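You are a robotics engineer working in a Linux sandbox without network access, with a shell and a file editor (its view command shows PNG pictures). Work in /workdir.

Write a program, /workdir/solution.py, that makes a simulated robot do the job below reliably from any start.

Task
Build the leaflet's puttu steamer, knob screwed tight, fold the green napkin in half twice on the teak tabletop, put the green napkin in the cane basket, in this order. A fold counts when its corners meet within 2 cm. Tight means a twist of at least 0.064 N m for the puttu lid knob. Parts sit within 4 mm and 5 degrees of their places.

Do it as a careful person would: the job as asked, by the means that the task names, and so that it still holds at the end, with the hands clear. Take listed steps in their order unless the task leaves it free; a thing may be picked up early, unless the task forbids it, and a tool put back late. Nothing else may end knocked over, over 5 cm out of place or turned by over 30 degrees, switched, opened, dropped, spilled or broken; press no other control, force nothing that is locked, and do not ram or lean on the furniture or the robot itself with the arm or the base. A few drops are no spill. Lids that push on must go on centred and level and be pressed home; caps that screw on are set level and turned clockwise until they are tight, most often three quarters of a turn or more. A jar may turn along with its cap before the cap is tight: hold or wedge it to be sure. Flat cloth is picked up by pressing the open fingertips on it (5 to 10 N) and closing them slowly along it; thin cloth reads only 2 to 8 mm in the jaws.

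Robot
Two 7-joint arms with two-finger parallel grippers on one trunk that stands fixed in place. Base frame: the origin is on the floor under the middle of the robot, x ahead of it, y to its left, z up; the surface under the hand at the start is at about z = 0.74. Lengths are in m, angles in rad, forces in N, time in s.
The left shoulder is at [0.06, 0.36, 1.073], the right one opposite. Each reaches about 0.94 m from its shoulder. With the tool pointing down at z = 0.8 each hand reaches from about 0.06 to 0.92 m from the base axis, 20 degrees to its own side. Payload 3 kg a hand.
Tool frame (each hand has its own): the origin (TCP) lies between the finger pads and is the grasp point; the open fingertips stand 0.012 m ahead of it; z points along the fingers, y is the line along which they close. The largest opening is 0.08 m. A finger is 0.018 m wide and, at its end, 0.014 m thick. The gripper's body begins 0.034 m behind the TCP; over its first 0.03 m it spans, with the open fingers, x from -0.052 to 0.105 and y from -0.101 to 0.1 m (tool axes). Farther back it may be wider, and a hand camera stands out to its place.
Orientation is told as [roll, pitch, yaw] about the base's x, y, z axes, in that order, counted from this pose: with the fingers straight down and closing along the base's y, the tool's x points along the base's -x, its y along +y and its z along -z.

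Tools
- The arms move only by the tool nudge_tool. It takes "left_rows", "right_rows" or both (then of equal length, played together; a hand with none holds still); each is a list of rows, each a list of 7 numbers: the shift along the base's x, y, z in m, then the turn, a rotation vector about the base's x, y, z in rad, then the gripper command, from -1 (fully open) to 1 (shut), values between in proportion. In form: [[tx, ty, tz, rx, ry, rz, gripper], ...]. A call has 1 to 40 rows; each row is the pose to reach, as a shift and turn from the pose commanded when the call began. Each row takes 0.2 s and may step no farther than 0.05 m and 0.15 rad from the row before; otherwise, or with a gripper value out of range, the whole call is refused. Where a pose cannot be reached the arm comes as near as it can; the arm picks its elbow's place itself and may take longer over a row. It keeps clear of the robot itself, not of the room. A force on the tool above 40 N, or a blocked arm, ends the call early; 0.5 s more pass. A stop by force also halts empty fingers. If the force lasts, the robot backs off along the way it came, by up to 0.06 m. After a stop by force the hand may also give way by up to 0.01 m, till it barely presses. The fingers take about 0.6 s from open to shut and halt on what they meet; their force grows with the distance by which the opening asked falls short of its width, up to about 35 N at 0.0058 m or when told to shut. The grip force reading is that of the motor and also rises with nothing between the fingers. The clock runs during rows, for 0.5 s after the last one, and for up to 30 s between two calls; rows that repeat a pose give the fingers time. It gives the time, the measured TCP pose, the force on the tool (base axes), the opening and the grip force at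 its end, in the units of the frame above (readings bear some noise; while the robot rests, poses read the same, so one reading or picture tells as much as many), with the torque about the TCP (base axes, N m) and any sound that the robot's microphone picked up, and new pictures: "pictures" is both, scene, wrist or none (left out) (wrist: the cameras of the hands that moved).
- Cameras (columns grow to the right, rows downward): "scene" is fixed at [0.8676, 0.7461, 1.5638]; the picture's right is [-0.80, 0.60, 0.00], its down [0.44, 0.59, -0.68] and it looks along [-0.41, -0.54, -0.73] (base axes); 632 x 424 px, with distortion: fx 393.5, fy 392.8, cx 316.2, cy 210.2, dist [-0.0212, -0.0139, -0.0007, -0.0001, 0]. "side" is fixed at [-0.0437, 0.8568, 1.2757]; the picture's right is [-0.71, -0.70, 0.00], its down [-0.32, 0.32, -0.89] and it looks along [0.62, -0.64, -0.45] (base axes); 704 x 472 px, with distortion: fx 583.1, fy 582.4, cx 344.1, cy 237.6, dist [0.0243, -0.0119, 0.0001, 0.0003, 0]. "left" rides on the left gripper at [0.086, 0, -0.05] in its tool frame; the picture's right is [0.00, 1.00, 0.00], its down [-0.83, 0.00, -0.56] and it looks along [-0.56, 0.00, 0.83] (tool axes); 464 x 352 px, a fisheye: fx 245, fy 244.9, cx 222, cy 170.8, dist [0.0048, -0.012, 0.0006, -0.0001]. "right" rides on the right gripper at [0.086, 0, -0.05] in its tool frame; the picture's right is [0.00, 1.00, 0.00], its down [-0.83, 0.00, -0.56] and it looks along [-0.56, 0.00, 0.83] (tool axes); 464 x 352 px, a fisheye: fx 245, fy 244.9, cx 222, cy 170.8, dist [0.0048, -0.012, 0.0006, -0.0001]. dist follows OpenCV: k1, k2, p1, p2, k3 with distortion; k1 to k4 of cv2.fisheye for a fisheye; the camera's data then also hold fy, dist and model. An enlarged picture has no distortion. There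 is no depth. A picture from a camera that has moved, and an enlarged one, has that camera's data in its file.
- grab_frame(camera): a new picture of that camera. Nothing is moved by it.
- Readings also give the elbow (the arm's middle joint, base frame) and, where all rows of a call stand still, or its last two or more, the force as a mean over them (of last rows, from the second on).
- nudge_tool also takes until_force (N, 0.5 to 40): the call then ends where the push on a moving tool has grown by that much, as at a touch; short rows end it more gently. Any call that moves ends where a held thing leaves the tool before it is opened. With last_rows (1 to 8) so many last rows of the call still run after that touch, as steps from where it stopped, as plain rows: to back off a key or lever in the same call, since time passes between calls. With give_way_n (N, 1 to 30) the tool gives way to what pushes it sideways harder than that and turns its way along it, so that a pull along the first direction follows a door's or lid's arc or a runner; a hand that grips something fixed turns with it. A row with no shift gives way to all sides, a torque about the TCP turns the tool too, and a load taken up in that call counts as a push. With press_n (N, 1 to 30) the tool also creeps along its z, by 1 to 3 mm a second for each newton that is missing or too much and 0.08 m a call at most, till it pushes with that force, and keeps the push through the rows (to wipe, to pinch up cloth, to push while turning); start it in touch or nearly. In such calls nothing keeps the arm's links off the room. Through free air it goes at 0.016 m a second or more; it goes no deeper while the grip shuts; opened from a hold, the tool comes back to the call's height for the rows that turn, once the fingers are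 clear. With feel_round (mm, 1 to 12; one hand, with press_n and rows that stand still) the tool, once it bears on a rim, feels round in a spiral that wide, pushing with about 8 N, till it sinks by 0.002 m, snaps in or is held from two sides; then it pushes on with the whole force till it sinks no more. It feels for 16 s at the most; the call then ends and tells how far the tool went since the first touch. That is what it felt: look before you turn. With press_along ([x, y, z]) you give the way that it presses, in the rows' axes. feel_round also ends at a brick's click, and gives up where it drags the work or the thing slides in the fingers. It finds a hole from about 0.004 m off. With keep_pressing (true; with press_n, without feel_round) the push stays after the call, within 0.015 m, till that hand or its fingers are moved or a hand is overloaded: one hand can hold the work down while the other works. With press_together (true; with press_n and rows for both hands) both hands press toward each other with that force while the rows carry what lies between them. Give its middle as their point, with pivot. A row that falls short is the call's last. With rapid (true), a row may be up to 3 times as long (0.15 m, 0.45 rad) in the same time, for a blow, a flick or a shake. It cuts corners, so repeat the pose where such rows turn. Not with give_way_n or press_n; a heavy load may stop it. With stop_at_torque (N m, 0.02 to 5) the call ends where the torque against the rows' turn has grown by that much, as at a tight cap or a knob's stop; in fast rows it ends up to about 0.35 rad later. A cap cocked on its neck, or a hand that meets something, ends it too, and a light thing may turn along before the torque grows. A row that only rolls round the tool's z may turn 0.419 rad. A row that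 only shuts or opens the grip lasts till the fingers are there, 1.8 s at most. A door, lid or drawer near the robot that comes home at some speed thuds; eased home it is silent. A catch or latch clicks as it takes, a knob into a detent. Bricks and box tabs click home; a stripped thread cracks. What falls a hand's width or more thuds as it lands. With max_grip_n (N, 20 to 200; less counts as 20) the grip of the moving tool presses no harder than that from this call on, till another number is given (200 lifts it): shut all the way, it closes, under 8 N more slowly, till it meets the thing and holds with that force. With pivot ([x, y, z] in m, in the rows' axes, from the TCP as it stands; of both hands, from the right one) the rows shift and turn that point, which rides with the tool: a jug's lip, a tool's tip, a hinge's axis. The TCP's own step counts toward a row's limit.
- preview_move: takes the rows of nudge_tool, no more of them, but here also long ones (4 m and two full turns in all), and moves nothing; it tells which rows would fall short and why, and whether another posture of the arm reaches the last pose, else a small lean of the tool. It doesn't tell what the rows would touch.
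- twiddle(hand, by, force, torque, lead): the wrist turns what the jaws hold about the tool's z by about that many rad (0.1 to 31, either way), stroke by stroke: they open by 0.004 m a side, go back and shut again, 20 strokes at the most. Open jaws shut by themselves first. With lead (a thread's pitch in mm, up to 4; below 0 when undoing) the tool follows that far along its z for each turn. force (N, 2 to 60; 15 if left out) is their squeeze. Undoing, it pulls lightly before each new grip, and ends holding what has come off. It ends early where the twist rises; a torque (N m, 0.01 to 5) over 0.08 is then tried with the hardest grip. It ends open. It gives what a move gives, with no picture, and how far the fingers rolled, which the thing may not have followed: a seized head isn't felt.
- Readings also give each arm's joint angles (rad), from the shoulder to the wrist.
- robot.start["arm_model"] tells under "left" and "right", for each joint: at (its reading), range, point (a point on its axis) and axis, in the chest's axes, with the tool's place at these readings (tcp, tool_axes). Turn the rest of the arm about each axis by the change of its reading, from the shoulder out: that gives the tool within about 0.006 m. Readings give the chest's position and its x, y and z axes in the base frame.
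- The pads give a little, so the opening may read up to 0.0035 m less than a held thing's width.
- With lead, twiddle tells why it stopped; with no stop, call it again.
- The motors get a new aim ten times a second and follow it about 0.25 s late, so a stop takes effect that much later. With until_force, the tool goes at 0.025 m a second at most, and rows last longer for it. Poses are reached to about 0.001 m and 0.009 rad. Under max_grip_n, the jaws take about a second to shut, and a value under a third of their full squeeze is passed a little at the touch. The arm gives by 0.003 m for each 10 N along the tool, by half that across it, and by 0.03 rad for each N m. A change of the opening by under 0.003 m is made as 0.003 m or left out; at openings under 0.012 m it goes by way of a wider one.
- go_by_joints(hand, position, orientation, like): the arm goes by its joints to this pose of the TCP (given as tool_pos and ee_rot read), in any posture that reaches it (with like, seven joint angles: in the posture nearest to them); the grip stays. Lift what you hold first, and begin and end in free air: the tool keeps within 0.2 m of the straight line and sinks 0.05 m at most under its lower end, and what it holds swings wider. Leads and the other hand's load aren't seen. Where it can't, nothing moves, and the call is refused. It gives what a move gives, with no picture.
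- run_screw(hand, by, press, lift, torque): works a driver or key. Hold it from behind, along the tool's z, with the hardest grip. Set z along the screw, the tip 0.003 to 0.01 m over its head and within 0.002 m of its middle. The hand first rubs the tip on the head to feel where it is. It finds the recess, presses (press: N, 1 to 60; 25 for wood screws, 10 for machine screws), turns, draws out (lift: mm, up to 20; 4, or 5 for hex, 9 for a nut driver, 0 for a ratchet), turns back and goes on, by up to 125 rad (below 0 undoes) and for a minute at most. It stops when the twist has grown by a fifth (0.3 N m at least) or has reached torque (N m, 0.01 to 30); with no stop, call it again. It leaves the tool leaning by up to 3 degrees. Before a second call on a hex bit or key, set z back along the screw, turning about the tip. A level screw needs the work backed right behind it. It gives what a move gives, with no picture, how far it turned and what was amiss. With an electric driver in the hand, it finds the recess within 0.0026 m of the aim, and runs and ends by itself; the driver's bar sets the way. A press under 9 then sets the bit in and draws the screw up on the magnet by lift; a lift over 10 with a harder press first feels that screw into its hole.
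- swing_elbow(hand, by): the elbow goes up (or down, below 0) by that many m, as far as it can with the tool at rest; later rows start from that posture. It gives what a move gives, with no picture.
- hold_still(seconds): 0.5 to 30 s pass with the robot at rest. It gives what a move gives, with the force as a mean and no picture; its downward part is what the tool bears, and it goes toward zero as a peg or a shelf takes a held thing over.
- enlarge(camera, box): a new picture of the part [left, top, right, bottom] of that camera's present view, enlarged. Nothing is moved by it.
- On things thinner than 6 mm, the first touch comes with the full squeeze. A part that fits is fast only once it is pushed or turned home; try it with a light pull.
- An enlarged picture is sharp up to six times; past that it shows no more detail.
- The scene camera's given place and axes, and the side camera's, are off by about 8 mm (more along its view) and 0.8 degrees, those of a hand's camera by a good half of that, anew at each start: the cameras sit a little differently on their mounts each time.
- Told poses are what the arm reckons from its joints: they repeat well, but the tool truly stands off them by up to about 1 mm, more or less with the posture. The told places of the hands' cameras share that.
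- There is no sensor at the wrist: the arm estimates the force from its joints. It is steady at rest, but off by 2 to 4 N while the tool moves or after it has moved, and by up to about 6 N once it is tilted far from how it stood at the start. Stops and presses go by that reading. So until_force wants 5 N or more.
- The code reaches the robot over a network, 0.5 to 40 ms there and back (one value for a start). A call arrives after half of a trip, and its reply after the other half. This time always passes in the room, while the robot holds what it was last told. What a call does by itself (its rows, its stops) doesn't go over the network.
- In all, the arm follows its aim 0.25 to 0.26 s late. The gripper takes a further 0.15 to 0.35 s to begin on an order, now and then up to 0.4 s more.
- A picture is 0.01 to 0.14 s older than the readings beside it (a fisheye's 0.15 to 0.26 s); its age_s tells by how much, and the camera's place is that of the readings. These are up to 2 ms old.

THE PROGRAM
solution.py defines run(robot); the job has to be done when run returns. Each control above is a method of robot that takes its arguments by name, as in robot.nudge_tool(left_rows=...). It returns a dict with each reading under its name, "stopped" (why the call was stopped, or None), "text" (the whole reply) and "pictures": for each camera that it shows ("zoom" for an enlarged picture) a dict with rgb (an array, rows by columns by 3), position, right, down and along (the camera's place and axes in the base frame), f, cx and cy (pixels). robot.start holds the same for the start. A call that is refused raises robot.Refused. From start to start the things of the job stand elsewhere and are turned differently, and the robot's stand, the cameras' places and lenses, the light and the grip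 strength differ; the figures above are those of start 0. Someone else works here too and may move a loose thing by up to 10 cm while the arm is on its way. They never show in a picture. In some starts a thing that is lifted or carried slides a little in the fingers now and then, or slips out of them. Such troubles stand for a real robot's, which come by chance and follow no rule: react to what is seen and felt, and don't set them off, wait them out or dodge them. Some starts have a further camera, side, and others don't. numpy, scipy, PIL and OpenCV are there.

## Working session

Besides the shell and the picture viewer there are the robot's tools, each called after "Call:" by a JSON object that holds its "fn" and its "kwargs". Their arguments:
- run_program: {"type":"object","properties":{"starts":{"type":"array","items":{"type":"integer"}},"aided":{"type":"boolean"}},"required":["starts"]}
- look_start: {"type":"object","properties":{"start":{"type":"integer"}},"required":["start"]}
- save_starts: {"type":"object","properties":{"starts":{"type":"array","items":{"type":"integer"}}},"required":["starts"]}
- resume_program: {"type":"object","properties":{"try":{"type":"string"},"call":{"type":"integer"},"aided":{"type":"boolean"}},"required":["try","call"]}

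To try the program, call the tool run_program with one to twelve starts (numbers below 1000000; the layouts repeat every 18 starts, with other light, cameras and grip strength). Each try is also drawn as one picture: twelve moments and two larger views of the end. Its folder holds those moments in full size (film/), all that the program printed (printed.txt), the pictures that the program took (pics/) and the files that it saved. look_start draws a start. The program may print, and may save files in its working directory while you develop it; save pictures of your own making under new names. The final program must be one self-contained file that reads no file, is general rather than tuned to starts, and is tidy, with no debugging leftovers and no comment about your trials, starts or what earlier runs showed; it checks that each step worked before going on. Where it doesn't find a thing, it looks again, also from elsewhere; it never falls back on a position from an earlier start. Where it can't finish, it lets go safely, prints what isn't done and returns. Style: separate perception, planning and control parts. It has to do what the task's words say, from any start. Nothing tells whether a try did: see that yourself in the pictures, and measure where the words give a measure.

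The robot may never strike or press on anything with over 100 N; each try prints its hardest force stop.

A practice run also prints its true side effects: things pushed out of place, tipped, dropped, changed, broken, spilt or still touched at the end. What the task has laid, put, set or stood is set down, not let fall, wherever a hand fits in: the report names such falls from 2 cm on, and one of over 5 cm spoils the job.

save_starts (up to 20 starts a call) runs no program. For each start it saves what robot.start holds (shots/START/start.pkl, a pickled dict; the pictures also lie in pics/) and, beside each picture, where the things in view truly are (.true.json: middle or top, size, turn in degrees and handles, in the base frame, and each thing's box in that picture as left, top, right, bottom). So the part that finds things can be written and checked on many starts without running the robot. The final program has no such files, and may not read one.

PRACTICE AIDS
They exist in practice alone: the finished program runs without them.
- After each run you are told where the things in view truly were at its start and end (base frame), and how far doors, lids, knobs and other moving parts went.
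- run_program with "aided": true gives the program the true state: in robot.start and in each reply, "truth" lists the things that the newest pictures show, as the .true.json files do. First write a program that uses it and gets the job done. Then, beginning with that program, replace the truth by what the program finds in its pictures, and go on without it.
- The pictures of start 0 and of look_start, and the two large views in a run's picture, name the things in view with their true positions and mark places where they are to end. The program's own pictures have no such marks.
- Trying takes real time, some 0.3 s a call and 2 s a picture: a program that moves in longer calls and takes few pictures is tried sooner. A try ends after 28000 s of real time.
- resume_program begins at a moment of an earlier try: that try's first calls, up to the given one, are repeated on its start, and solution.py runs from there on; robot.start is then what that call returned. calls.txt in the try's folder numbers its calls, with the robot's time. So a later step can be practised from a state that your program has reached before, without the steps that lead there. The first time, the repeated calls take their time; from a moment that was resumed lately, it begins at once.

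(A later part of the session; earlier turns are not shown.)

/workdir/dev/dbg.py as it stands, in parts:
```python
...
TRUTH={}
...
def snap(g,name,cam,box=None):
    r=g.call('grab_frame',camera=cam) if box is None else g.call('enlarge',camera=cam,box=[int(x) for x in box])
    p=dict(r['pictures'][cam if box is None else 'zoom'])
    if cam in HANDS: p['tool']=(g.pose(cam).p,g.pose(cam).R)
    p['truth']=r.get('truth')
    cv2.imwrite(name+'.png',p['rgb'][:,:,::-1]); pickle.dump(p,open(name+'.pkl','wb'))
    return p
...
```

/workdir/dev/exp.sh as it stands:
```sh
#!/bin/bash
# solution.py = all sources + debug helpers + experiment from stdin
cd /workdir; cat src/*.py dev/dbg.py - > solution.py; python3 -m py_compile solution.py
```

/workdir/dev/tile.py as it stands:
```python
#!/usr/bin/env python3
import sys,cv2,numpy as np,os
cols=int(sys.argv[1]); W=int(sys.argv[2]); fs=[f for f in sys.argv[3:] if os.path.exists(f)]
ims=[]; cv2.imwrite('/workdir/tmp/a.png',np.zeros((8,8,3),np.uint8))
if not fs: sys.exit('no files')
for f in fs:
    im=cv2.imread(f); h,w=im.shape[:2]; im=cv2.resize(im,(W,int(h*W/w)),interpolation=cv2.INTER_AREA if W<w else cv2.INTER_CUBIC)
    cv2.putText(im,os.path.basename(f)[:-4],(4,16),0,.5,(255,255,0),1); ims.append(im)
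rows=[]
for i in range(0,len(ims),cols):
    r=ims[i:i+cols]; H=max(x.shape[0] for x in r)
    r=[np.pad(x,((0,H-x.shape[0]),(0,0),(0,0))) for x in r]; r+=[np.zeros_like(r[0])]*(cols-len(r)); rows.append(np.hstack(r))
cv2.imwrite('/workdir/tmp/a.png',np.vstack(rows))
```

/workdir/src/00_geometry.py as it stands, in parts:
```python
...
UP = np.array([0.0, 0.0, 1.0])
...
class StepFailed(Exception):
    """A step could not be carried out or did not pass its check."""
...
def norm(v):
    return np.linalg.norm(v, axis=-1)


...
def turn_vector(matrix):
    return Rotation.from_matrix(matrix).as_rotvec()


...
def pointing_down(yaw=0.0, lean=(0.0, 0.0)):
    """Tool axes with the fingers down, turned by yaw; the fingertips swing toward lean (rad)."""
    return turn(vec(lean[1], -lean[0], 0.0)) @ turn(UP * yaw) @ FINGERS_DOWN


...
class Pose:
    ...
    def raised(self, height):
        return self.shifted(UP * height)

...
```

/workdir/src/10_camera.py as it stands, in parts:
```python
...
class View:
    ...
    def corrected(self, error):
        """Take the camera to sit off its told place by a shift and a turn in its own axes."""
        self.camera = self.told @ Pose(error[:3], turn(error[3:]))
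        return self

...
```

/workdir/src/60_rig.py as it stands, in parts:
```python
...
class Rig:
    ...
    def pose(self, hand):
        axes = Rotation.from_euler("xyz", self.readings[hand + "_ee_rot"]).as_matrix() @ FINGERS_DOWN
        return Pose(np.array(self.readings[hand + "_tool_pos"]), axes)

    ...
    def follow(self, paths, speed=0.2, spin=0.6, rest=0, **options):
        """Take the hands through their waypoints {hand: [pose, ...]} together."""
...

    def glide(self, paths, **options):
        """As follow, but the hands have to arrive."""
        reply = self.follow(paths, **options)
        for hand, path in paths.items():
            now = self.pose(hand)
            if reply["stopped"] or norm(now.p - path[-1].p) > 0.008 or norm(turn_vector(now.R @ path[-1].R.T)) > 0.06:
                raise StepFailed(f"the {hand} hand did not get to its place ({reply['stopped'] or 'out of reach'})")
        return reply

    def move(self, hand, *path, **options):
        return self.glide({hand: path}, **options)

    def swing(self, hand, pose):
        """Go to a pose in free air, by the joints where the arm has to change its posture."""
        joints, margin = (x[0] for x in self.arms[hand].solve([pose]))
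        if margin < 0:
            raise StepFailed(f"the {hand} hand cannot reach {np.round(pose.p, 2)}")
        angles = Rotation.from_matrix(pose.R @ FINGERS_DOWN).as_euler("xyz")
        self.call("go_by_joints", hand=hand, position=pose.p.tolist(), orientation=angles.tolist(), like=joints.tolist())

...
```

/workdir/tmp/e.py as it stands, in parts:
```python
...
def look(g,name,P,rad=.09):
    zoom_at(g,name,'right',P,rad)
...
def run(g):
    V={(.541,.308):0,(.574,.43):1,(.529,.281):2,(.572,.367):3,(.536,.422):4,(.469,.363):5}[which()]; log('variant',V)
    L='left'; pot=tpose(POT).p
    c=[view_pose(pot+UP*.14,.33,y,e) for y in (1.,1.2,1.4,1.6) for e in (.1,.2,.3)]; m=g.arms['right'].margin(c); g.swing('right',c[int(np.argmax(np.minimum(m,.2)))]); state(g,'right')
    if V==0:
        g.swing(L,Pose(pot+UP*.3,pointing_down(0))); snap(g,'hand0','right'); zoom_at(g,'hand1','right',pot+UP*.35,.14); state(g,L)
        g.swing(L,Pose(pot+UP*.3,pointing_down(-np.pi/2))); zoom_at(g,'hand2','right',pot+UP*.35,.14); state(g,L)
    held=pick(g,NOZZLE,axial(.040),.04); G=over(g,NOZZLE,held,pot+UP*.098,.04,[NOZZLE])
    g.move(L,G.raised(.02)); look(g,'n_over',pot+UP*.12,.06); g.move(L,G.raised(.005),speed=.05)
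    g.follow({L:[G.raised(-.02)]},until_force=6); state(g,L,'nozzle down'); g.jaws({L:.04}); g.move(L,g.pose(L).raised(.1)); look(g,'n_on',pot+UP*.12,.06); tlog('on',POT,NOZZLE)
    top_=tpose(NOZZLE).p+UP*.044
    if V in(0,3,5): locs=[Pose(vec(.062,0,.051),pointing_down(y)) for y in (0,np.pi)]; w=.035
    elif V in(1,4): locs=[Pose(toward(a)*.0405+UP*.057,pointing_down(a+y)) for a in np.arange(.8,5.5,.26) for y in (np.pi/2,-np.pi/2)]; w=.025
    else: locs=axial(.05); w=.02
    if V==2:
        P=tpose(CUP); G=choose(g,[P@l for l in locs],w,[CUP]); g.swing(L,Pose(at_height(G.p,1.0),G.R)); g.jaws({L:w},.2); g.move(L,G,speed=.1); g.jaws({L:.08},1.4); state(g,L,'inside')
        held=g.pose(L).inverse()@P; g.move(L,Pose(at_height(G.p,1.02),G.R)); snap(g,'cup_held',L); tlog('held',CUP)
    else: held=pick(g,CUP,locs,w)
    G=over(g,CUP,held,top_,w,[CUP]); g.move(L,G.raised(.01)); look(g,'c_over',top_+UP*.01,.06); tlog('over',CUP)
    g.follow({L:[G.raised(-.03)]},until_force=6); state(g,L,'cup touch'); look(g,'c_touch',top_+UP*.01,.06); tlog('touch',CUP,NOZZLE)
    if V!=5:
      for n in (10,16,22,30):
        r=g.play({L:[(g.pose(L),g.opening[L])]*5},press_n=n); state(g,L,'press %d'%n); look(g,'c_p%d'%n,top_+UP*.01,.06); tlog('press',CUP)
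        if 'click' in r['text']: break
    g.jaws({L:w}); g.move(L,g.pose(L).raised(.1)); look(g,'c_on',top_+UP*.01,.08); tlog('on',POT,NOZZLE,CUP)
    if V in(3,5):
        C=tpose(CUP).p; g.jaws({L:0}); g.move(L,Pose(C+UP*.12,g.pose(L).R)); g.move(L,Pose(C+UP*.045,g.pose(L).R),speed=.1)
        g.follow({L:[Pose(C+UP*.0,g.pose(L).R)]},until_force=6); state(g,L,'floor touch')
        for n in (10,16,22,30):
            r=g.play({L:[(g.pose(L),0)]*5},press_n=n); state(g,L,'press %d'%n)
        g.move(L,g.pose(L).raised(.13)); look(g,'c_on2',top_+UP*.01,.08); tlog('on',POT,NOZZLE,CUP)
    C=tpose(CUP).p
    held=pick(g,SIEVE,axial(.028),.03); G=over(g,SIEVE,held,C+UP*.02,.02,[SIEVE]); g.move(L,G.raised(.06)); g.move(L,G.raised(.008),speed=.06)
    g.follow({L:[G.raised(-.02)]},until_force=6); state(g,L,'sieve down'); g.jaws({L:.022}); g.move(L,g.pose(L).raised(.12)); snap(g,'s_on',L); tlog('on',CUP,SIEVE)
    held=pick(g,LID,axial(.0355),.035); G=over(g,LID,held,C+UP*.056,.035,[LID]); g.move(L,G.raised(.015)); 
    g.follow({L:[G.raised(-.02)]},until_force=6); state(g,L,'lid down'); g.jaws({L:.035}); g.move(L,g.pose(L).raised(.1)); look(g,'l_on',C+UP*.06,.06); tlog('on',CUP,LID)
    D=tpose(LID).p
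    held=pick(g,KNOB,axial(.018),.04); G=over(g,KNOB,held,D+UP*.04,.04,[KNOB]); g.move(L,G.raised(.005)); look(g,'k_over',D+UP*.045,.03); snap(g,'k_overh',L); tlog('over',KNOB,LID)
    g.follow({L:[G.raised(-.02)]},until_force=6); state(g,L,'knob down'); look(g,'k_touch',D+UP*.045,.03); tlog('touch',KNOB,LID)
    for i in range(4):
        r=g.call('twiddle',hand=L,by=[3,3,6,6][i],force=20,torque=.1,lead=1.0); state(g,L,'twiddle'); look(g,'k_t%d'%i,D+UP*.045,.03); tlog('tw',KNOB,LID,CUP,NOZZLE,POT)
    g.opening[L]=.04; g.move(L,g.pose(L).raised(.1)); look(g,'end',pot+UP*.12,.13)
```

Call:
{"fn": "run_program", "kwargs": {"starts": [0,5,6,9,11,16], "aided": true}}

```text
start 0: the program ran to its end; ended at 49 s after 47 calls; force stops 0; side effects: none; picture: runs/012_start0/film.png
truly, at the start (base frame, m): puttu pot middle [0.541, 0.308, 0.799], turned -25.0 degrees; steam nozzle middle [0.374, 0.277, 0.772], turned 92.0 degrees; sieve disc middle [0.659, 0.395, 0.764], turned 101.0 degrees; puttu cup lid middle [0.563, 0.477, 0.77], turned -167.0 degrees; puttu cup middle [0.405, 0.494, 0.781], turned 59.0 degrees; puttu lid knob middle [0.397, 0.352, 0.759], turned -100.0 degrees; green napkin middle [0.493, -0.021, 0.764], its own corners [[0.524, -0.028, 0.741], [0.47, 0.065, 0.741], [0.427, 0.028, 0.757], [0.575, -0.16, 0.754]], 18% lying open; teak tabletop top [0.685, 0.003, 0.74], turned -90.0 degrees; cane basket top [0.485, -0.307, 0.745], turned -97.0 degrees; yellow prep board middle [0.497, 0.361, 0.745], turned -88.0 degrees; puttu steamer leaflet middle [0.845, 0.402, 0.873], turned -75.0 degrees; cane basket middle [0.485, -0.307, 0.757], turned -97.0 degrees
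truly, at the end (base frame, m): puttu pot middle [0.541, 0.308, 0.799], turned -25.0 degrees; steam nozzle middle [0.539, 0.306, 0.863], turned 89.0 degrees; sieve disc middle [0.659, 0.395, 0.764], turned 101.0 degrees; puttu cup lid middle [0.563, 0.477, 0.77], turned -167.0 degrees; puttu cup middle [0.561, 0.319, 0.899], turned 29.0 degrees; puttu lid knob middle [0.397, 0.352, 0.759], turned -100.0 degrees; green napkin middle [0.493, -0.021, 0.764], its own corners [[0.524, -0.028, 0.741], [0.47, 0.065, 0.741], [0.427, 0.028, 0.757], [0.575, -0.16, 0.754]], 18% lying open; teak tabletop top [0.685, 0.003, 0.74], turned -90.0 degrees; cane basket top [0.485, -0.307, 0.745], turned -97.0 degrees; yellow prep board middle [0.496, 0.361, 0.745], turned -88.0 degrees; puttu steamer leaflet middle [0.845, 0.402, 0.873], turned -75.0 degrees

start 5: the program ran to its end; ended at 3 s after 1 calls; force stops 0; side effects: none; picture: runs/012_start5/film.png
truly, at the start (base frame, m): puttu pot middle [0.574, 0.43, 0.799], turned 26.0 degrees; steam nozzle middle [0.416, 0.428, 0.772], turned 41.0 degrees; sieve disc middle [0.715, 0.513, 0.764], turned -10.0 degrees; puttu cup lid middle [0.68, 0.638, 0.77], turned -54.0 degrees; puttu cup middle [0.506, 0.624, 0.781], turned 25.0 degrees; puttu lid knob middle [0.445, 0.526, 0.759], turned 91.0 degrees; green napkin middle [0.624, 0.117, 0.765], its own corners [[0.627, 0.113, 0.741], [0.631, 0.212, 0.741], [0.575, 0.182, 0.768], [0.641, -0.019, 0.797]], 18% lying open; teak tabletop top [0.785, 0.153, 0.74], turned -90.0 degrees; cane basket top [0.651, -0.132, 0.745], turned -107.0 degrees; cane basket middle [0.651, -0.132, 0.757], turned -107.0 degrees; yellow prep board middle [0.58, 0.518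, 0.745], turned -89.0 degrees
truly, at the end (base frame, m): puttu pot middle [0.574, 0.43, 0.799], turned 26.0 degrees; steam nozzle middle [0.416, 0.428, 0.772], turned 41.0 degrees; sieve disc middle [0.715, 0.513, 0.764], turned -10.0 degrees; puttu cup lid middle [0.68, 0.638, 0.77], turned -54.0 degrees; puttu cup middle [0.506, 0.624, 0.781], turned 25.0 degrees; puttu lid knob middle [0.445, 0.526, 0.759], turned 91.0 degrees; green napkin middle [0.624, 0.117, 0.765], its own corners [[0.627, 0.113, 0.741], [0.631, 0.212, 0.741], [0.575, 0.182, 0.768], [0.641, -0.019, 0.797]], 18% lying open; teak tabletop top [0.785, 0.153, 0.74], turned -90.0 degrees; cane basket top [0.651, -0.132, 0.745], turned -107.0 degrees; yellow prep board middle [0.58, 0.518, 0.745], turned -89.0 degrees

start 6: the program ran to its end; ended at 3 s after 1 calls; force stops 0; side effects: none; picture: runs/012_start6/film.png
truly, at the start (base frame, m): puttu pot middle [0.529, 0.281, 0.799], turned 168.0 degrees; steam nozzle middle [0.344, 0.236, 0.772], turned 178.0 degrees; sieve disc middle [0.643, 0.299, 0.764], turned 45.0 degrees; puttu cup lid middle [0.604, 0.462, 0.77], turned 48.0 degrees; puttu cup middle [0.43, 0.474, 0.781], turned -150.0 degrees; puttu lid knob middle [0.367, 0.347, 0.759], turned -88.0 degrees; green napkin middle [0.537, -0.062, 0.766], its own corners [[0.569, -0.07, 0.74], [0.563, 0.037, 0.741], [0.505, 0.014, 0.749], [0.549, -0.2, 0.756]], 22% lying open; teak tabletop top [0.685, 0.003, 0.74], turned -90.0 degrees; cane basket top [0.482, -0.298, 0.745], turned -86.0 degrees; yellow prep board middle [0.484, 0.35, 0.745], turned -94.0 degrees; cane basket middle [0.482, -0.298, 0.757], turned -86.0 degrees
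truly, at the end (base frame, m): puttu pot middle [0.529, 0.281, 0.799], turned 168.0 degrees; steam nozzle middle [0.344, 0.236, 0.772], turned 178.0 degrees; sieve disc middle [0.643, 0.299, 0.764], turned 45.0 degrees; puttu cup lid middle [0.604, 0.462, 0.77], turned 48.0 degrees; puttu cup middle [0.43, 0.474, 0.781], turned -150.0 degrees; puttu lid knob middle [0.367, 0.347, 0.759], turned -88.0 degrees; green napkin middle [0.537, -0.062, 0.766], its own corners [[0.569, -0.07, 0.74], [0.563, 0.037, 0.741], [0.505, 0.014, 0.749], [0.549, -0.2, 0.756]], 22% lying open; teak tabletop top [0.685, 0.003, 0.74], turned -90.0 degrees; cane basket top [0.482, -0.298, 0.745], turned -86.0 degrees; yellow prep board middle [0.484, 0.35, 0.745], turned -94.0 degrees

start 9: the program ran to its end; ended at 2 s after 1 calls; force stops 0; side effects: none; picture: runs/012_start9/film.png
truly, at the start (base frame, m): puttu pot middle [0.572, 0.367, 0.799], turned 49.0 degrees; steam nozzle middle [0.427, 0.366, 0.772], turned 94.0 degrees; sieve disc middle [0.71, 0.441, 0.764], turned 108.0 degrees; puttu cup lid middle [0.626, 0.566, 0.77], turned -162.0 degrees; puttu cup middle [0.486, 0.523, 0.781], turned -176.0 degrees; puttu lid knob middle [0.378, 0.434, 0.759], turned -135.0 degrees; green napkin middle [0.516, 0.071, 0.76], its own corners [[0.542, 0.069, 0.741], [0.518, 0.167, 0.741], [0.463, 0.123, 0.759], [0.549, -0.071, 0.741]], 21% lying open; teak tabletop top [0.735, 0.103, 0.74], turned -90.0 degrees; cane basket top [0.532, -0.24, 0.745], turned -88.0 degrees; cane basket middle [0.532, -0.24, 0.757], turned -88.0 degrees; yellow prep board middle [0.546, 0.455, 0.745], turned -86.0 degrees
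truly, at the end (base frame, m): puttu pot middle [0.572, 0.367, 0.799], turned 49.0 degrees; steam nozzle middle [0.427, 0.366, 0.772], turned 94.0 degrees; sieve disc middle [0.71, 0.441, 0.764], turned 108.0 degrees; puttu cup lid middle [0.626, 0.566, 0.77], turned -162.0 degrees; puttu cup middle [0.486, 0.523, 0.781], turned -176.0 degrees; puttu lid knob middle [0.378, 0.434, 0.759], turned -135.0 degrees; green napkin middle [0.516, 0.071, 0.76], its own corners [[0.542, 0.069, 0.741], [0.518, 0.167, 0.741], [0.463, 0.123, 0.759], [0.549, -0.071, 0.741]], 21% lying open; teak tabletop top [0.735, 0.103, 0.74], turned -90.0 degrees; cane basket top [0.532, -0.24, 0.745], turned -88.0 degrees; yellow prep board middle [0.546, 0.455, 0.745], turned -86.0 degrees

start 11: the program ran to its end; ended at 2 s after 1 calls; force stops 0; side effects: none; picture: runs/012_start11/film.png
truly, at the start (base frame, m): puttu pot middle [0.536, 0.422, 0.799], turned -92.0 degrees; steam nozzle middle [0.377, 0.369, 0.772], turned -154.0 degrees; sieve disc middle [0.696, 0.388, 0.764], turned 109.0 degrees; puttu cup lid middle [0.629, 0.564, 0.77], turned 78.0 degrees; puttu cup middle [0.49, 0.593, 0.781], turned -117.0 degrees; puttu lid knob middle [0.406, 0.48, 0.759], turned -18.0 degrees; green napkin middle [0.537, 0.09, 0.763], its own corners [[0.554, 0.08, 0.741], [0.578, 0.192, 0.741], [0.528, 0.176, 0.755], [0.504, -0.038, 0.745]], 23% lying open; teak tabletop top [0.735, 0.153, 0.74], turned -90.0 degrees; cane basket top [0.553, -0.131, 0.745], turned -89.0 degrees; cane basket middle [0.553, -0.131, 0.757], turned -89.0 degrees; yellow prep board middle [0.538, 0.482, 0.745], turned -92.0 degrees
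truly, at the end (base frame, m): puttu pot middle [0.536, 0.422, 0.799], turned -92.0 degrees; steam nozzle middle [0.377, 0.369, 0.772], turned -154.0 degrees; sieve disc middle [0.696, 0.388, 0.764], turned 109.0 degrees; puttu cup lid middle [0.629, 0.564, 0.77], turned 78.0 degrees; puttu cup middle [0.49, 0.593, 0.781], turned -117.0 degrees; puttu lid knob middle [0.406, 0.48, 0.759], turned -18.0 degrees; green napkin middle [0.537, 0.09, 0.763], its own corners [[0.554, 0.08, 0.741], [0.578, 0.192, 0.741], [0.528, 0.176, 0.755], [0.504, -0.038, 0.745]], 23% lying open; teak tabletop top [0.735, 0.153, 0.74], turned -90.0 degrees; cane basket top [0.553, -0.131, 0.745], turned -89.0 degrees; yellow prep board middle [0.538, 0.482, 0.745], turned -92.0 degrees

start 16: the program ran to its end; ended at 9 s after 4 calls; force stops 0; side effects: none; picture: runs/012_start16/film.png
truly, at the start (base frame, m): puttu pot middle [0.469, 0.363, 0.799], turned 178.0 degrees; steam nozzle middle [0.337, 0.349, 0.772], turned -133.0 degrees; sieve disc middle [0.649, 0.443, 0.764], turned 110.0 degrees; puttu cup lid middle [0.576, 0.571, 0.77], turned 149.0 degrees; puttu cup middle [0.404, 0.566, 0.781], turned -74.0 degrees; puttu lid knob middle [0.32, 0.468, 0.759], turned -145.0 degrees; green napkin middle [0.502, 0.124, 0.765], its own corners [[0.527, 0.111, 0.741], [0.502, 0.224, 0.741], [0.442, 0.183, 0.774], [0.534, -0.045, 0.743]], 21% lying open; teak tabletop top [0.685, 0.103, 0.74], turned -90.0 degrees; cane basket top [0.502, -0.266, 0.745], turned -87.0 degrees; yellow prep board middle [0.489, 0.456, 0.745], turned -87.0 degrees; puttu steamer leaflet middle [0.822, 0.495, 0.873], turned -87.0 degrees; cane basket middle [0.502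, -0.266, 0.757], turned -87.0 degrees
truly, at the end (base frame, m): puttu pot middle [0.469, 0.363, 0.799], turned 178.0 degrees; steam nozzle middle [0.337, 0.349, 0.772], turned -133.0 degrees; sieve disc middle [0.649, 0.443, 0.764], turned 110.0 degrees; puttu cup lid middle [0.576, 0.571, 0.77], turned 149.0 degrees; puttu cup middle [0.404, 0.566, 0.781], turned -74.0 degrees; puttu lid knob middle [0.32, 0.468, 0.759], turned -145.0 degrees; green napkin middle [0.502, 0.124, 0.765], its own corners [[0.527, 0.111, 0.741], [0.502, 0.224, 0.741], [0.442, 0.183, 0.774], [0.534, -0.045, 0.743]], 21% lying open; teak tabletop top [0.685, 0.103, 0.74], turned -90.0 degrees; cane basket top [0.502, -0.266, 0.745], turned -87.0 degrees; yellow prep board middle [0.489, 0.456, 0.745], turned -87.0 degrees
```

```bash
cd /workdir; cat runs/012_start0/log.txt | cut -c1-260 | sed 's/ q \[.*//'; for s in 5 6 9 11 16; do tail -n 5 runs/012_start$s/log.txt | cut -c1-200; done; cd runs/012_start0; python3 ../../dev/tile.py 4 400 hand{0,1,2}.png nozzle_held.png nozzle_heldz.png n_over.png n_on.png c_over.png c_touch.png c_p10.png c_p16.png c_on.png
```

```text
variant 0
 right #1 t 2.7 real 5 p [0.4182 0.1168 0.9805] rot [-0.003, -0.775, 0.997] F [-3.3  0.4 -0.4] T [0.06, -0.4, -0.28] w 0.08 gf 0.0
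 left #4 t 3.9 real 12 p [0.5406 0.3076 1.0497] rot [0.002, 0.0, 0.0] F [-0.2 -0.3  0. ] T [0.05, 0.06, 0.11] w 0.08 gf 0.0
 left #6 t 6.8 real 19 p [0.5409 0.3078 1.0496] rot [-0.004, 0.002, -1.576] F [ 0.7 -1.2 -1.1] T [0.1, 0.12, 0.03] w 0.08 gf 0.1
choose 11 0.02155280113220215 0.0870016663205413
grasp nozzle left #12 t 14.4 real 39 p [0.3741 0.2766 0.7907] rot [0.0, -0.002, -1.82] F [ 0.3  1.1 -0.5] T [-0.03, 0.19, 0.12] w 0.017 gf 34.7
  held nozzle foot [0.373 0.277 0.979] yaw 91.0 tilt 0 {}
  expected [0.3731 0.2774 0.979 ]
choose 6 0.02869764156639576 0.5837641498144426
  #20 t=21.1 nudge_tool stopped in row 1 (left hand): the force on the tool changed by as much as was asked; the commanded pose now lies on the row's line, as far along as the tool got
nozzle down left #20 t 21.1 real 68 p [0.5421 0.3076 0.8869] rot [-0.002, -0.007, -1.864] F [ 1.2 -0.7 -1.7] T [0.08, 0.14, 0.13] w 0.0169 gf 34.9
  on pot foot [0.541 0.308 0.75 ] yaw -25.0 tilt 0 {}
  on nozzle foot [0.542 0.308 0.841] yaw 89.0 tilt 0 {}
choose 1 0.03 0.3241725500075856
grasp cup left #29 t 31.9 real 95 p [0.4242 0.5271 0.8007] rot [-0.001, 0.004, -2.11] F [ 0.5 -0.6  0.5] T [-0.02, 0.09, 0.16] w 0.0135 gf 35.1
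  held cup foot [0.3914 0.472  0.968 ] yaw 59.0 tilt 0 {}
  expected [0.3917 0.4714 0.969 ]
choose 2 0.03 0.7815574946522119
  over cup foot [0.5418 0.3098 0.896 ] yaw 30.0 tilt 0 {}
  #36 t=38.2 nudge_tool stopped in row 1 (left hand): the force on the tool changed by as much as was asked; the commanded pose now lies on the row's line, as far along as the tool got
cup touch left #36 t 38.2 real 115 p [0.5966 0.3402 0.919 ] rot [0.0, 0.005, -2.624] F [ 1.9 -1.2 -0.9] T [0.2, 0.19, 0.18] w 0.0135 gf 34.6
  touch cup foot [0.5418 0.3088 0.869 ] yaw 30.0 tilt 1 {}
  touch nozzle foot [0.542 0.309 0.841] yaw 89.0 tilt 1 {}
press 10 left #38 t 39.8 real 120 p [0.597  0.3403 0.9185] rot [0.002, 0.002, -2.625] F [ 1.6 -0.1  8.2] T [0.03, 0.31, 0.21] w 0.0135 gf 34.5
  press cup foot [0.5428 0.3088 0.868 ] yaw 30.0 tilt 1 {}
press 16 left #40 t 41.4 real 125 p [0.5984 0.3412 0.9139] rot [0.003, 0.004, -2.623] F [ 4.5  0.3 10.8] T [0.07, 0.35, 0.28] w 0.0136 gf 35.3
  press cup foot [0.5428 0.3098 0.866 ] yaw 30.0 tilt 4 {}
press 22 left #42 t 42.9 real 130 p [0.6006 0.3419 0.9093] rot [0.005, 0.012, -2.623] F [ 7.3  3.6 18.8] T [0.1, 0.22, 0.16] w 0.0138 gf 34.9
  press cup foot [0.5438 0.3098 0.865 ] yaw 30.0 tilt 8 {}
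press 30 left #44 t 44.5 real 134 p [0.6008 0.3418 0.9038] rot [0.007, 0.007, -2.627] F [ 5.8  4.3 27.4] T [-0.1, 0.56, -0.04] w 0.0136 gf 34.8
  press cup foot [0.5446 0.3101 0.865 ] yaw 29.0 tilt 11 {}
Traceback (most recent call last):
  File "solution.py", line 465, in run
    try: f(g)
         ~^^^
  File "solution.py", line 553, in run
    g.jaws({L:w}); g.move(L,g.pose(L).raised(.1)); look(g,'c_on',top_+UP*.01,.08); tlog('on',POT,NOZZLE,CUP)
                   ~~~~~~^^^^^^^^^^^^^^^^^^^^^^^^
  File "solution.py", line 393, in move
    return self.glide({hand: path}, **options)
           ~~~~~~~~~~^^^^^^^^^^^^^^^^^^^^^^^^^
  File "solution.py", line 389, in glide
    raise StepFailed(f"the {hand} hand did not get to its place ({reply['stopped'] or 'out of reach'})")
<run_path>.StepFailed: the left hand did not get to its place (out of reach)

end real 141
    t=TRUTH['puttu steamer leaflet']; R=turn(UP*np.radians(t['yaw']))
      ~~~~~^^^^^^^^^^^^^^^^^^^^^^^^^
KeyError: 'puttu steamer leaflet'

end real 6
    t=TRUTH['puttu steamer leaflet']; R=turn(UP*np.radians(t['yaw']))
      ~~~~~^^^^^^^^^^^^^^^^^^^^^^^^^
KeyError: 'puttu steamer leaflet'

end real 5
    t=TRUTH['puttu steamer leaflet']; R=turn(UP*np.radians(t['yaw']))
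      ~~~~~^^^^^^^^^^^^^^^^^^^^^^^^^
KeyError: 'puttu steamer leaflet'

end real 4
    t=TRUTH['puttu steamer leaflet']; R=turn(UP*np.radians(t['yaw']))
      ~~~~~^^^^^^^^^^^^^^^^^^^^^^^^^
KeyError: 'puttu steamer leaflet'

end real 5
  File "solution.py", line 389, in glide
    raise StepFailed(f"the {hand} hand did not get to its place ({reply['stopped'] or 'out of reach'})")
<run_path>.StepFailed: the left hand did not get to its place (out of reach)

end real 17
```

View /workdir/tmp/a.png

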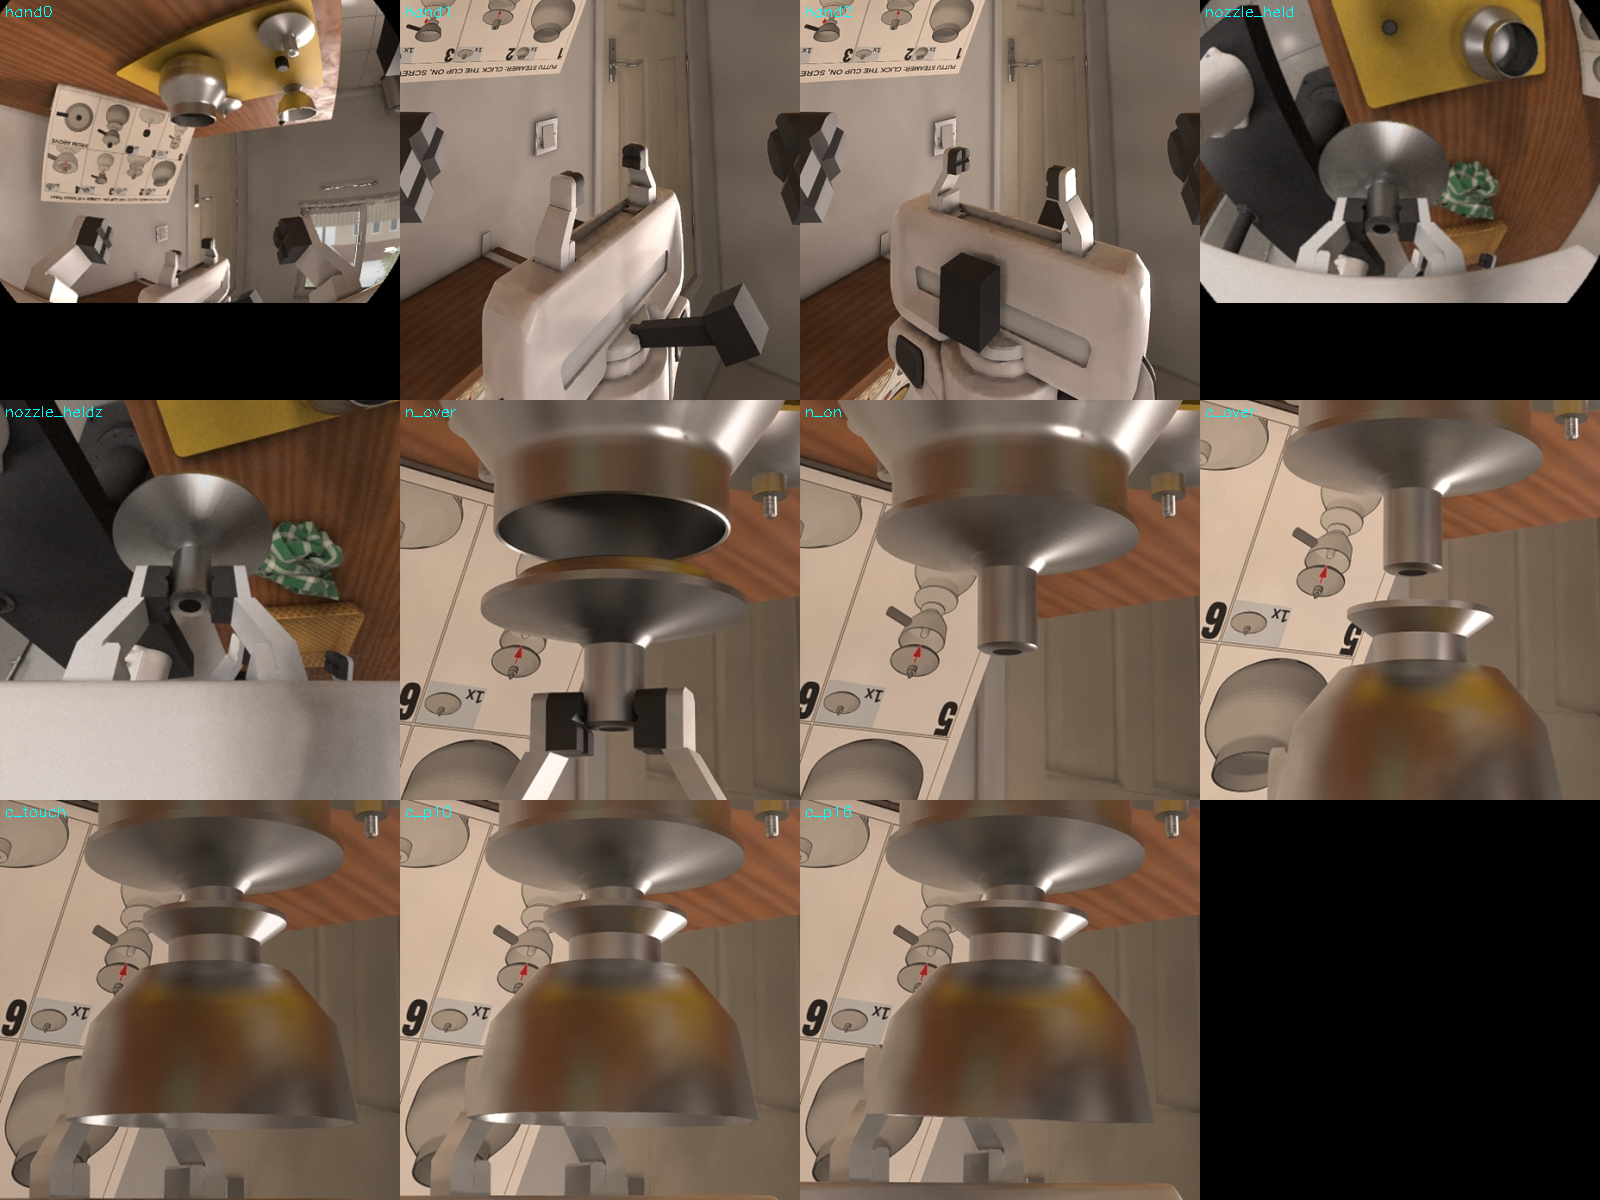

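```bash
cd /workdir; python3 - <<'E'
s=open('src/60_rig.py').read()
a=s.index('    def glide('); b=s.index('    def move(')
s=s[:a]+'''    def glide(self, paths, within=0.003, **options):
        """As follow, but the hands have to arrive; a small miss is corrected."""
        for _ in range(3):
            reply = self.follow(paths, **options)
            paths = {hand: path[-1:] for hand, path in paths.items()}
            miss = max(max(norm(self.pose(hand).p - goal.p), 0.06 * norm(turn_vector(self.pose(hand).R @ goal.R.T)))
                       for hand, (goal,) in paths.items())
            if reply["stopped"] or miss < within or "out of reach" in reply["text"]:
                break
        if reply["stopped"] or miss > 0.006:
            raise StepFailed(f"a hand did not get to its place ({reply['stopped'] or 'out of reach'})")

'''+s[b:]
open('src/60_rig.py','w').write(s)
s=open('tmp/e.py').read()
s=s.replace("    t=TRUTH['puttu steamer leaflet'];","    if 'puttu steamer leaflet' not in TRUTH: return np.concatenate(pts)\n    t=TRUTH['puttu steamer leaflet'];")
s=s.replace("    if V==0:\n        g.swing(L,Pose(pot+UP*.3,pointing_down(0)))","    g.swing(L,Pose(pot+UP*.3,pointing_down(np.pi/2+.9))) if 0 else None; snap(g,'r0','right')\n    if V==9:\n        g.swing(L,Pose(pot+UP*.3,pointing_down(0)))")
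s=s.replace("    if V!=5:\n","    if V not in(0,3,5):\n").replace("if V in(3,5):\n        C=","if V in(0,3,4,5):\n        C=")
s=s.replace("g.move(L,G.raised(.005)); look(g,'k_over'","g.move(L,G.raised(.005),within=.0004); look(g,'k_over'")
open('tmp/e.py','w').write(s)
E
dev/exp.sh < tmp/e.py
```

```text
(no output)
```

Call:
{"fn": "run_program", "kwargs": {"starts": [0,5,6,9], "aided": true}}

```text
start 0: the program ran to its end; ended at 196 s after 103 calls; force stops 0; side effects: none; picture: runs/013_start0/film.png
truly, at the start (base frame, m): puttu pot middle [0.541, 0.308, 0.799], turned -25.0 degrees; steam nozzle middle [0.374, 0.277, 0.772], turned 92.0 degrees; sieve disc middle [0.659, 0.395, 0.764], turned 101.0 degrees; puttu cup lid middle [0.563, 0.477, 0.77], turned -167.0 degrees; puttu cup middle [0.405, 0.494, 0.781], turned 59.0 degrees; puttu lid knob middle [0.397, 0.352, 0.759], turned -100.0 degrees; green napkin middle [0.493, -0.021, 0.764], its own corners [[0.524, -0.028, 0.741], [0.47, 0.065, 0.741], [0.427, 0.028, 0.757], [0.575, -0.16, 0.754]], 18% lying open; teak tabletop top [0.685, 0.003, 0.74], turned -90.0 degrees; cane basket top [0.485, -0.307, 0.745], turned -97.0 degrees; yellow prep board middle [0.497, 0.361, 0.745], turned -88.0 degrees; puttu steamer leaflet middle [0.845, 0.402, 0.873], turned -75.0 degrees; cane basket middle [0.485, -0.307, 0.757], turned -97.0 degrees
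truly, at the end (base frame, m): puttu pot middle [0.542, 0.308, 0.799], turned -25.0 degrees; steam nozzle middle [0.541, 0.307, 0.863], turned -154.0 degrees; sieve disc middle [0.542, 0.307, 0.904], turned -49.0 degrees; puttu cup lid middle [0.542, 0.307, 0.943], turned 115.0 degrees; puttu cup middle [0.563, 0.319, 0.898], turned 28.0 degrees; puttu lid knob middle [0.542, 0.307, 0.964], turned 46.0 degrees; green napkin middle [0.493, -0.021, 0.764], its own corners [[0.524, -0.028, 0.741], [0.47, 0.065, 0.741], [0.427, 0.028, 0.757], [0.575, -0.16, 0.754]], 18% lying open; teak tabletop top [0.685, 0.003, 0.74], turned -90.0 degrees; cane basket top [0.485, -0.307, 0.745], turned -97.0 degrees; yellow prep board middle [0.497, 0.361, 0.745], turned -88.0 degrees; puttu steamer leaflet middle [0.845, 0.402, 0.873], turned -75.0 degrees

start 5: the program ran to its end; ended at 194 s after 104 calls; force stops 0; side effects: none; picture: runs/013_start5/film.png
truly, at the start (base frame, m): puttu pot middle [0.574, 0.43, 0.799], turned 26.0 degrees; steam nozzle middle [0.416, 0.428, 0.772], turned 41.0 degrees; sieve disc middle [0.715, 0.513, 0.764], turned -10.0 degrees; puttu cup lid middle [0.68, 0.638, 0.77], turned -54.0 degrees; puttu cup middle [0.506, 0.624, 0.781], turned 25.0 degrees; puttu lid knob middle [0.445, 0.526, 0.759], turned 91.0 degrees; green napkin middle [0.624, 0.117, 0.765], its own corners [[0.627, 0.113, 0.741], [0.631, 0.212, 0.741], [0.575, 0.182, 0.768], [0.641, -0.019, 0.797]], 18% lying open; teak tabletop top [0.785, 0.153, 0.74], turned -90.0 degrees; cane basket top [0.651, -0.132, 0.745], turned -107.0 degrees; cane basket middle [0.651, -0.132, 0.757], turned -107.0 degrees; yellow prep board middle [0.58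, 0.518, 0.745], turned -89.0 degrees
truly, at the end (base frame, m): puttu pot middle [0.551, 0.429, 0.799], turned 49.0 degrees; steam nozzle middle [0.55, 0.431, 0.863], turned -137.0 degrees; sieve disc middle [0.55, 0.431, 0.905], turned 66.0 degrees; puttu cup lid middle [0.615, 0.574, 0.77], turned 155.0 degrees; puttu cup middle [0.543, 0.454, 0.899], turned 108.0 degrees; puttu lid knob middle [0.615, 0.574, 0.792], turned -52.0 degrees; green napkin middle [0.624, 0.117, 0.765], its own corners [[0.627, 0.113, 0.741], [0.631, 0.212, 0.741], [0.575, 0.182, 0.768], [0.641, -0.019, 0.797]], 18% lying open; teak tabletop top [0.785, 0.153, 0.74], turned -90.0 degrees; cane basket top [0.651, -0.132, 0.745], turned -107.0 degrees; yellow prep board middle [0.58, 0.518, 0.745], turned -89.0 degrees; puttu steamer leaflet middle [0.901, 0.592, 0.873], turned -95.0 degrees

start 6: the program ran to its end; ended at 216 s after 97 calls; force stops 0; side effects: none; picture: runs/013_start6/film.png
truly, at the start (base frame, m): puttu pot middle [0.529, 0.281, 0.799], turned 168.0 degrees; steam nozzle middle [0.344, 0.236, 0.772], turned 178.0 degrees; sieve disc middle [0.643, 0.299, 0.764], turned 45.0 degrees; puttu cup lid middle [0.604, 0.462, 0.77], turned 48.0 degrees; puttu cup middle [0.43, 0.474, 0.781], turned -150.0 degrees; puttu lid knob middle [0.367, 0.347, 0.759], turned -88.0 degrees; green napkin middle [0.537, -0.062, 0.766], its own corners [[0.569, -0.07, 0.74], [0.563, 0.037, 0.741], [0.505, 0.014, 0.749], [0.549, -0.2, 0.756]], 22% lying open; teak tabletop top [0.685, 0.003, 0.74], turned -90.0 degrees; cane basket top [0.482, -0.298, 0.745], turned -86.0 degrees; yellow prep board middle [0.484, 0.35, 0.745], turned -94.0 degrees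; cane basket middle [0.482, -0.298, 0.757], turned -86.0 degrees
truly, at the end (base frame, m): puttu pot middle [0.53, 0.281, 0.799], turned 168.0 degrees; steam nozzle middle [0.531, 0.28, 0.863], turned -140.0 degrees; sieve disc middle [0.531, 0.28, 0.904], turned -154.0 degrees; puttu cup lid middle [0.531, 0.281, 0.943], turned -2.0 degrees; puttu cup middle [0.507, 0.275, 0.898], turned -168.0 degrees; puttu lid knob middle [0.531, 0.281, 0.965], turned -162.0 degrees; green napkin middle [0.537, -0.062, 0.766], its own corners [[0.569, -0.07, 0.74], [0.563, 0.037, 0.741], [0.505, 0.014, 0.749], [0.549, -0.2, 0.756]], 22% lying open; teak tabletop top [0.685, 0.003, 0.74], turned -90.0 degrees; cane basket top [0.482, -0.298, 0.745], turned -86.0 degrees; yellow prep board middle [0.485, 0.35, 0.745], turned -93.0 degrees

start 9: the program ran to its end; ended at 194 s after 105 calls; force stops 0; side effects: none; picture: runs/013_start9/film.png
truly, at the start (base frame, m): puttu pot middle [0.572, 0.367, 0.799], turned 49.0 degrees; steam nozzle middle [0.427, 0.366, 0.772], turned 94.0 degrees; sieve disc middle [0.71, 0.441, 0.764], turned 108.0 degrees; puttu cup lid middle [0.626, 0.566, 0.77], turned -162.0 degrees; puttu cup middle [0.486, 0.523, 0.781], turned -176.0 degrees; puttu lid knob middle [0.378, 0.434, 0.759], turned -135.0 degrees; green napkin middle [0.516, 0.071, 0.76], its own corners [[0.542, 0.069, 0.741], [0.518, 0.167, 0.741], [0.463, 0.123, 0.759], [0.549, -0.071, 0.741]], 21% lying open; teak tabletop top [0.735, 0.103, 0.74], turned -90.0 degrees; cane basket top [0.532, -0.24, 0.745], turned -88.0 degrees; cane basket middle [0.532, -0.24, 0.757], turned -88.0 degrees; yellow prep board middle [0.546, 0.455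, 0.745], turned -86.0 degrees
truly, at the end (base frame, m): puttu pot middle [0.572, 0.367, 0.799], turned 49.0 degrees; steam nozzle middle [0.475, 0.429, 0.772], turned 92.0 degrees; sieve disc middle [0.475, 0.429, 0.813], turned -85.0 degrees; puttu cup lid middle [0.475, 0.429, 0.852], turned -167.0 degrees; puttu cup middle [0.499, 0.438, 0.807], turned 21.0 degrees; puttu lid knob middle [0.475, 0.429, 0.873], turned 0.0 degrees; green napkin middle [0.516, 0.071, 0.76], its own corners [[0.542, 0.069, 0.741], [0.518, 0.167, 0.741], [0.463, 0.123, 0.759], [0.549, -0.071, 0.741]], 21% lying open; teak tabletop top [0.735, 0.103, 0.74], turned -90.0 degrees; cane basket top [0.532, -0.24, 0.745], turned -88.0 degrees; yellow prep board middle [0.546, 0.455, 0.745], turned -86.0 degrees
```

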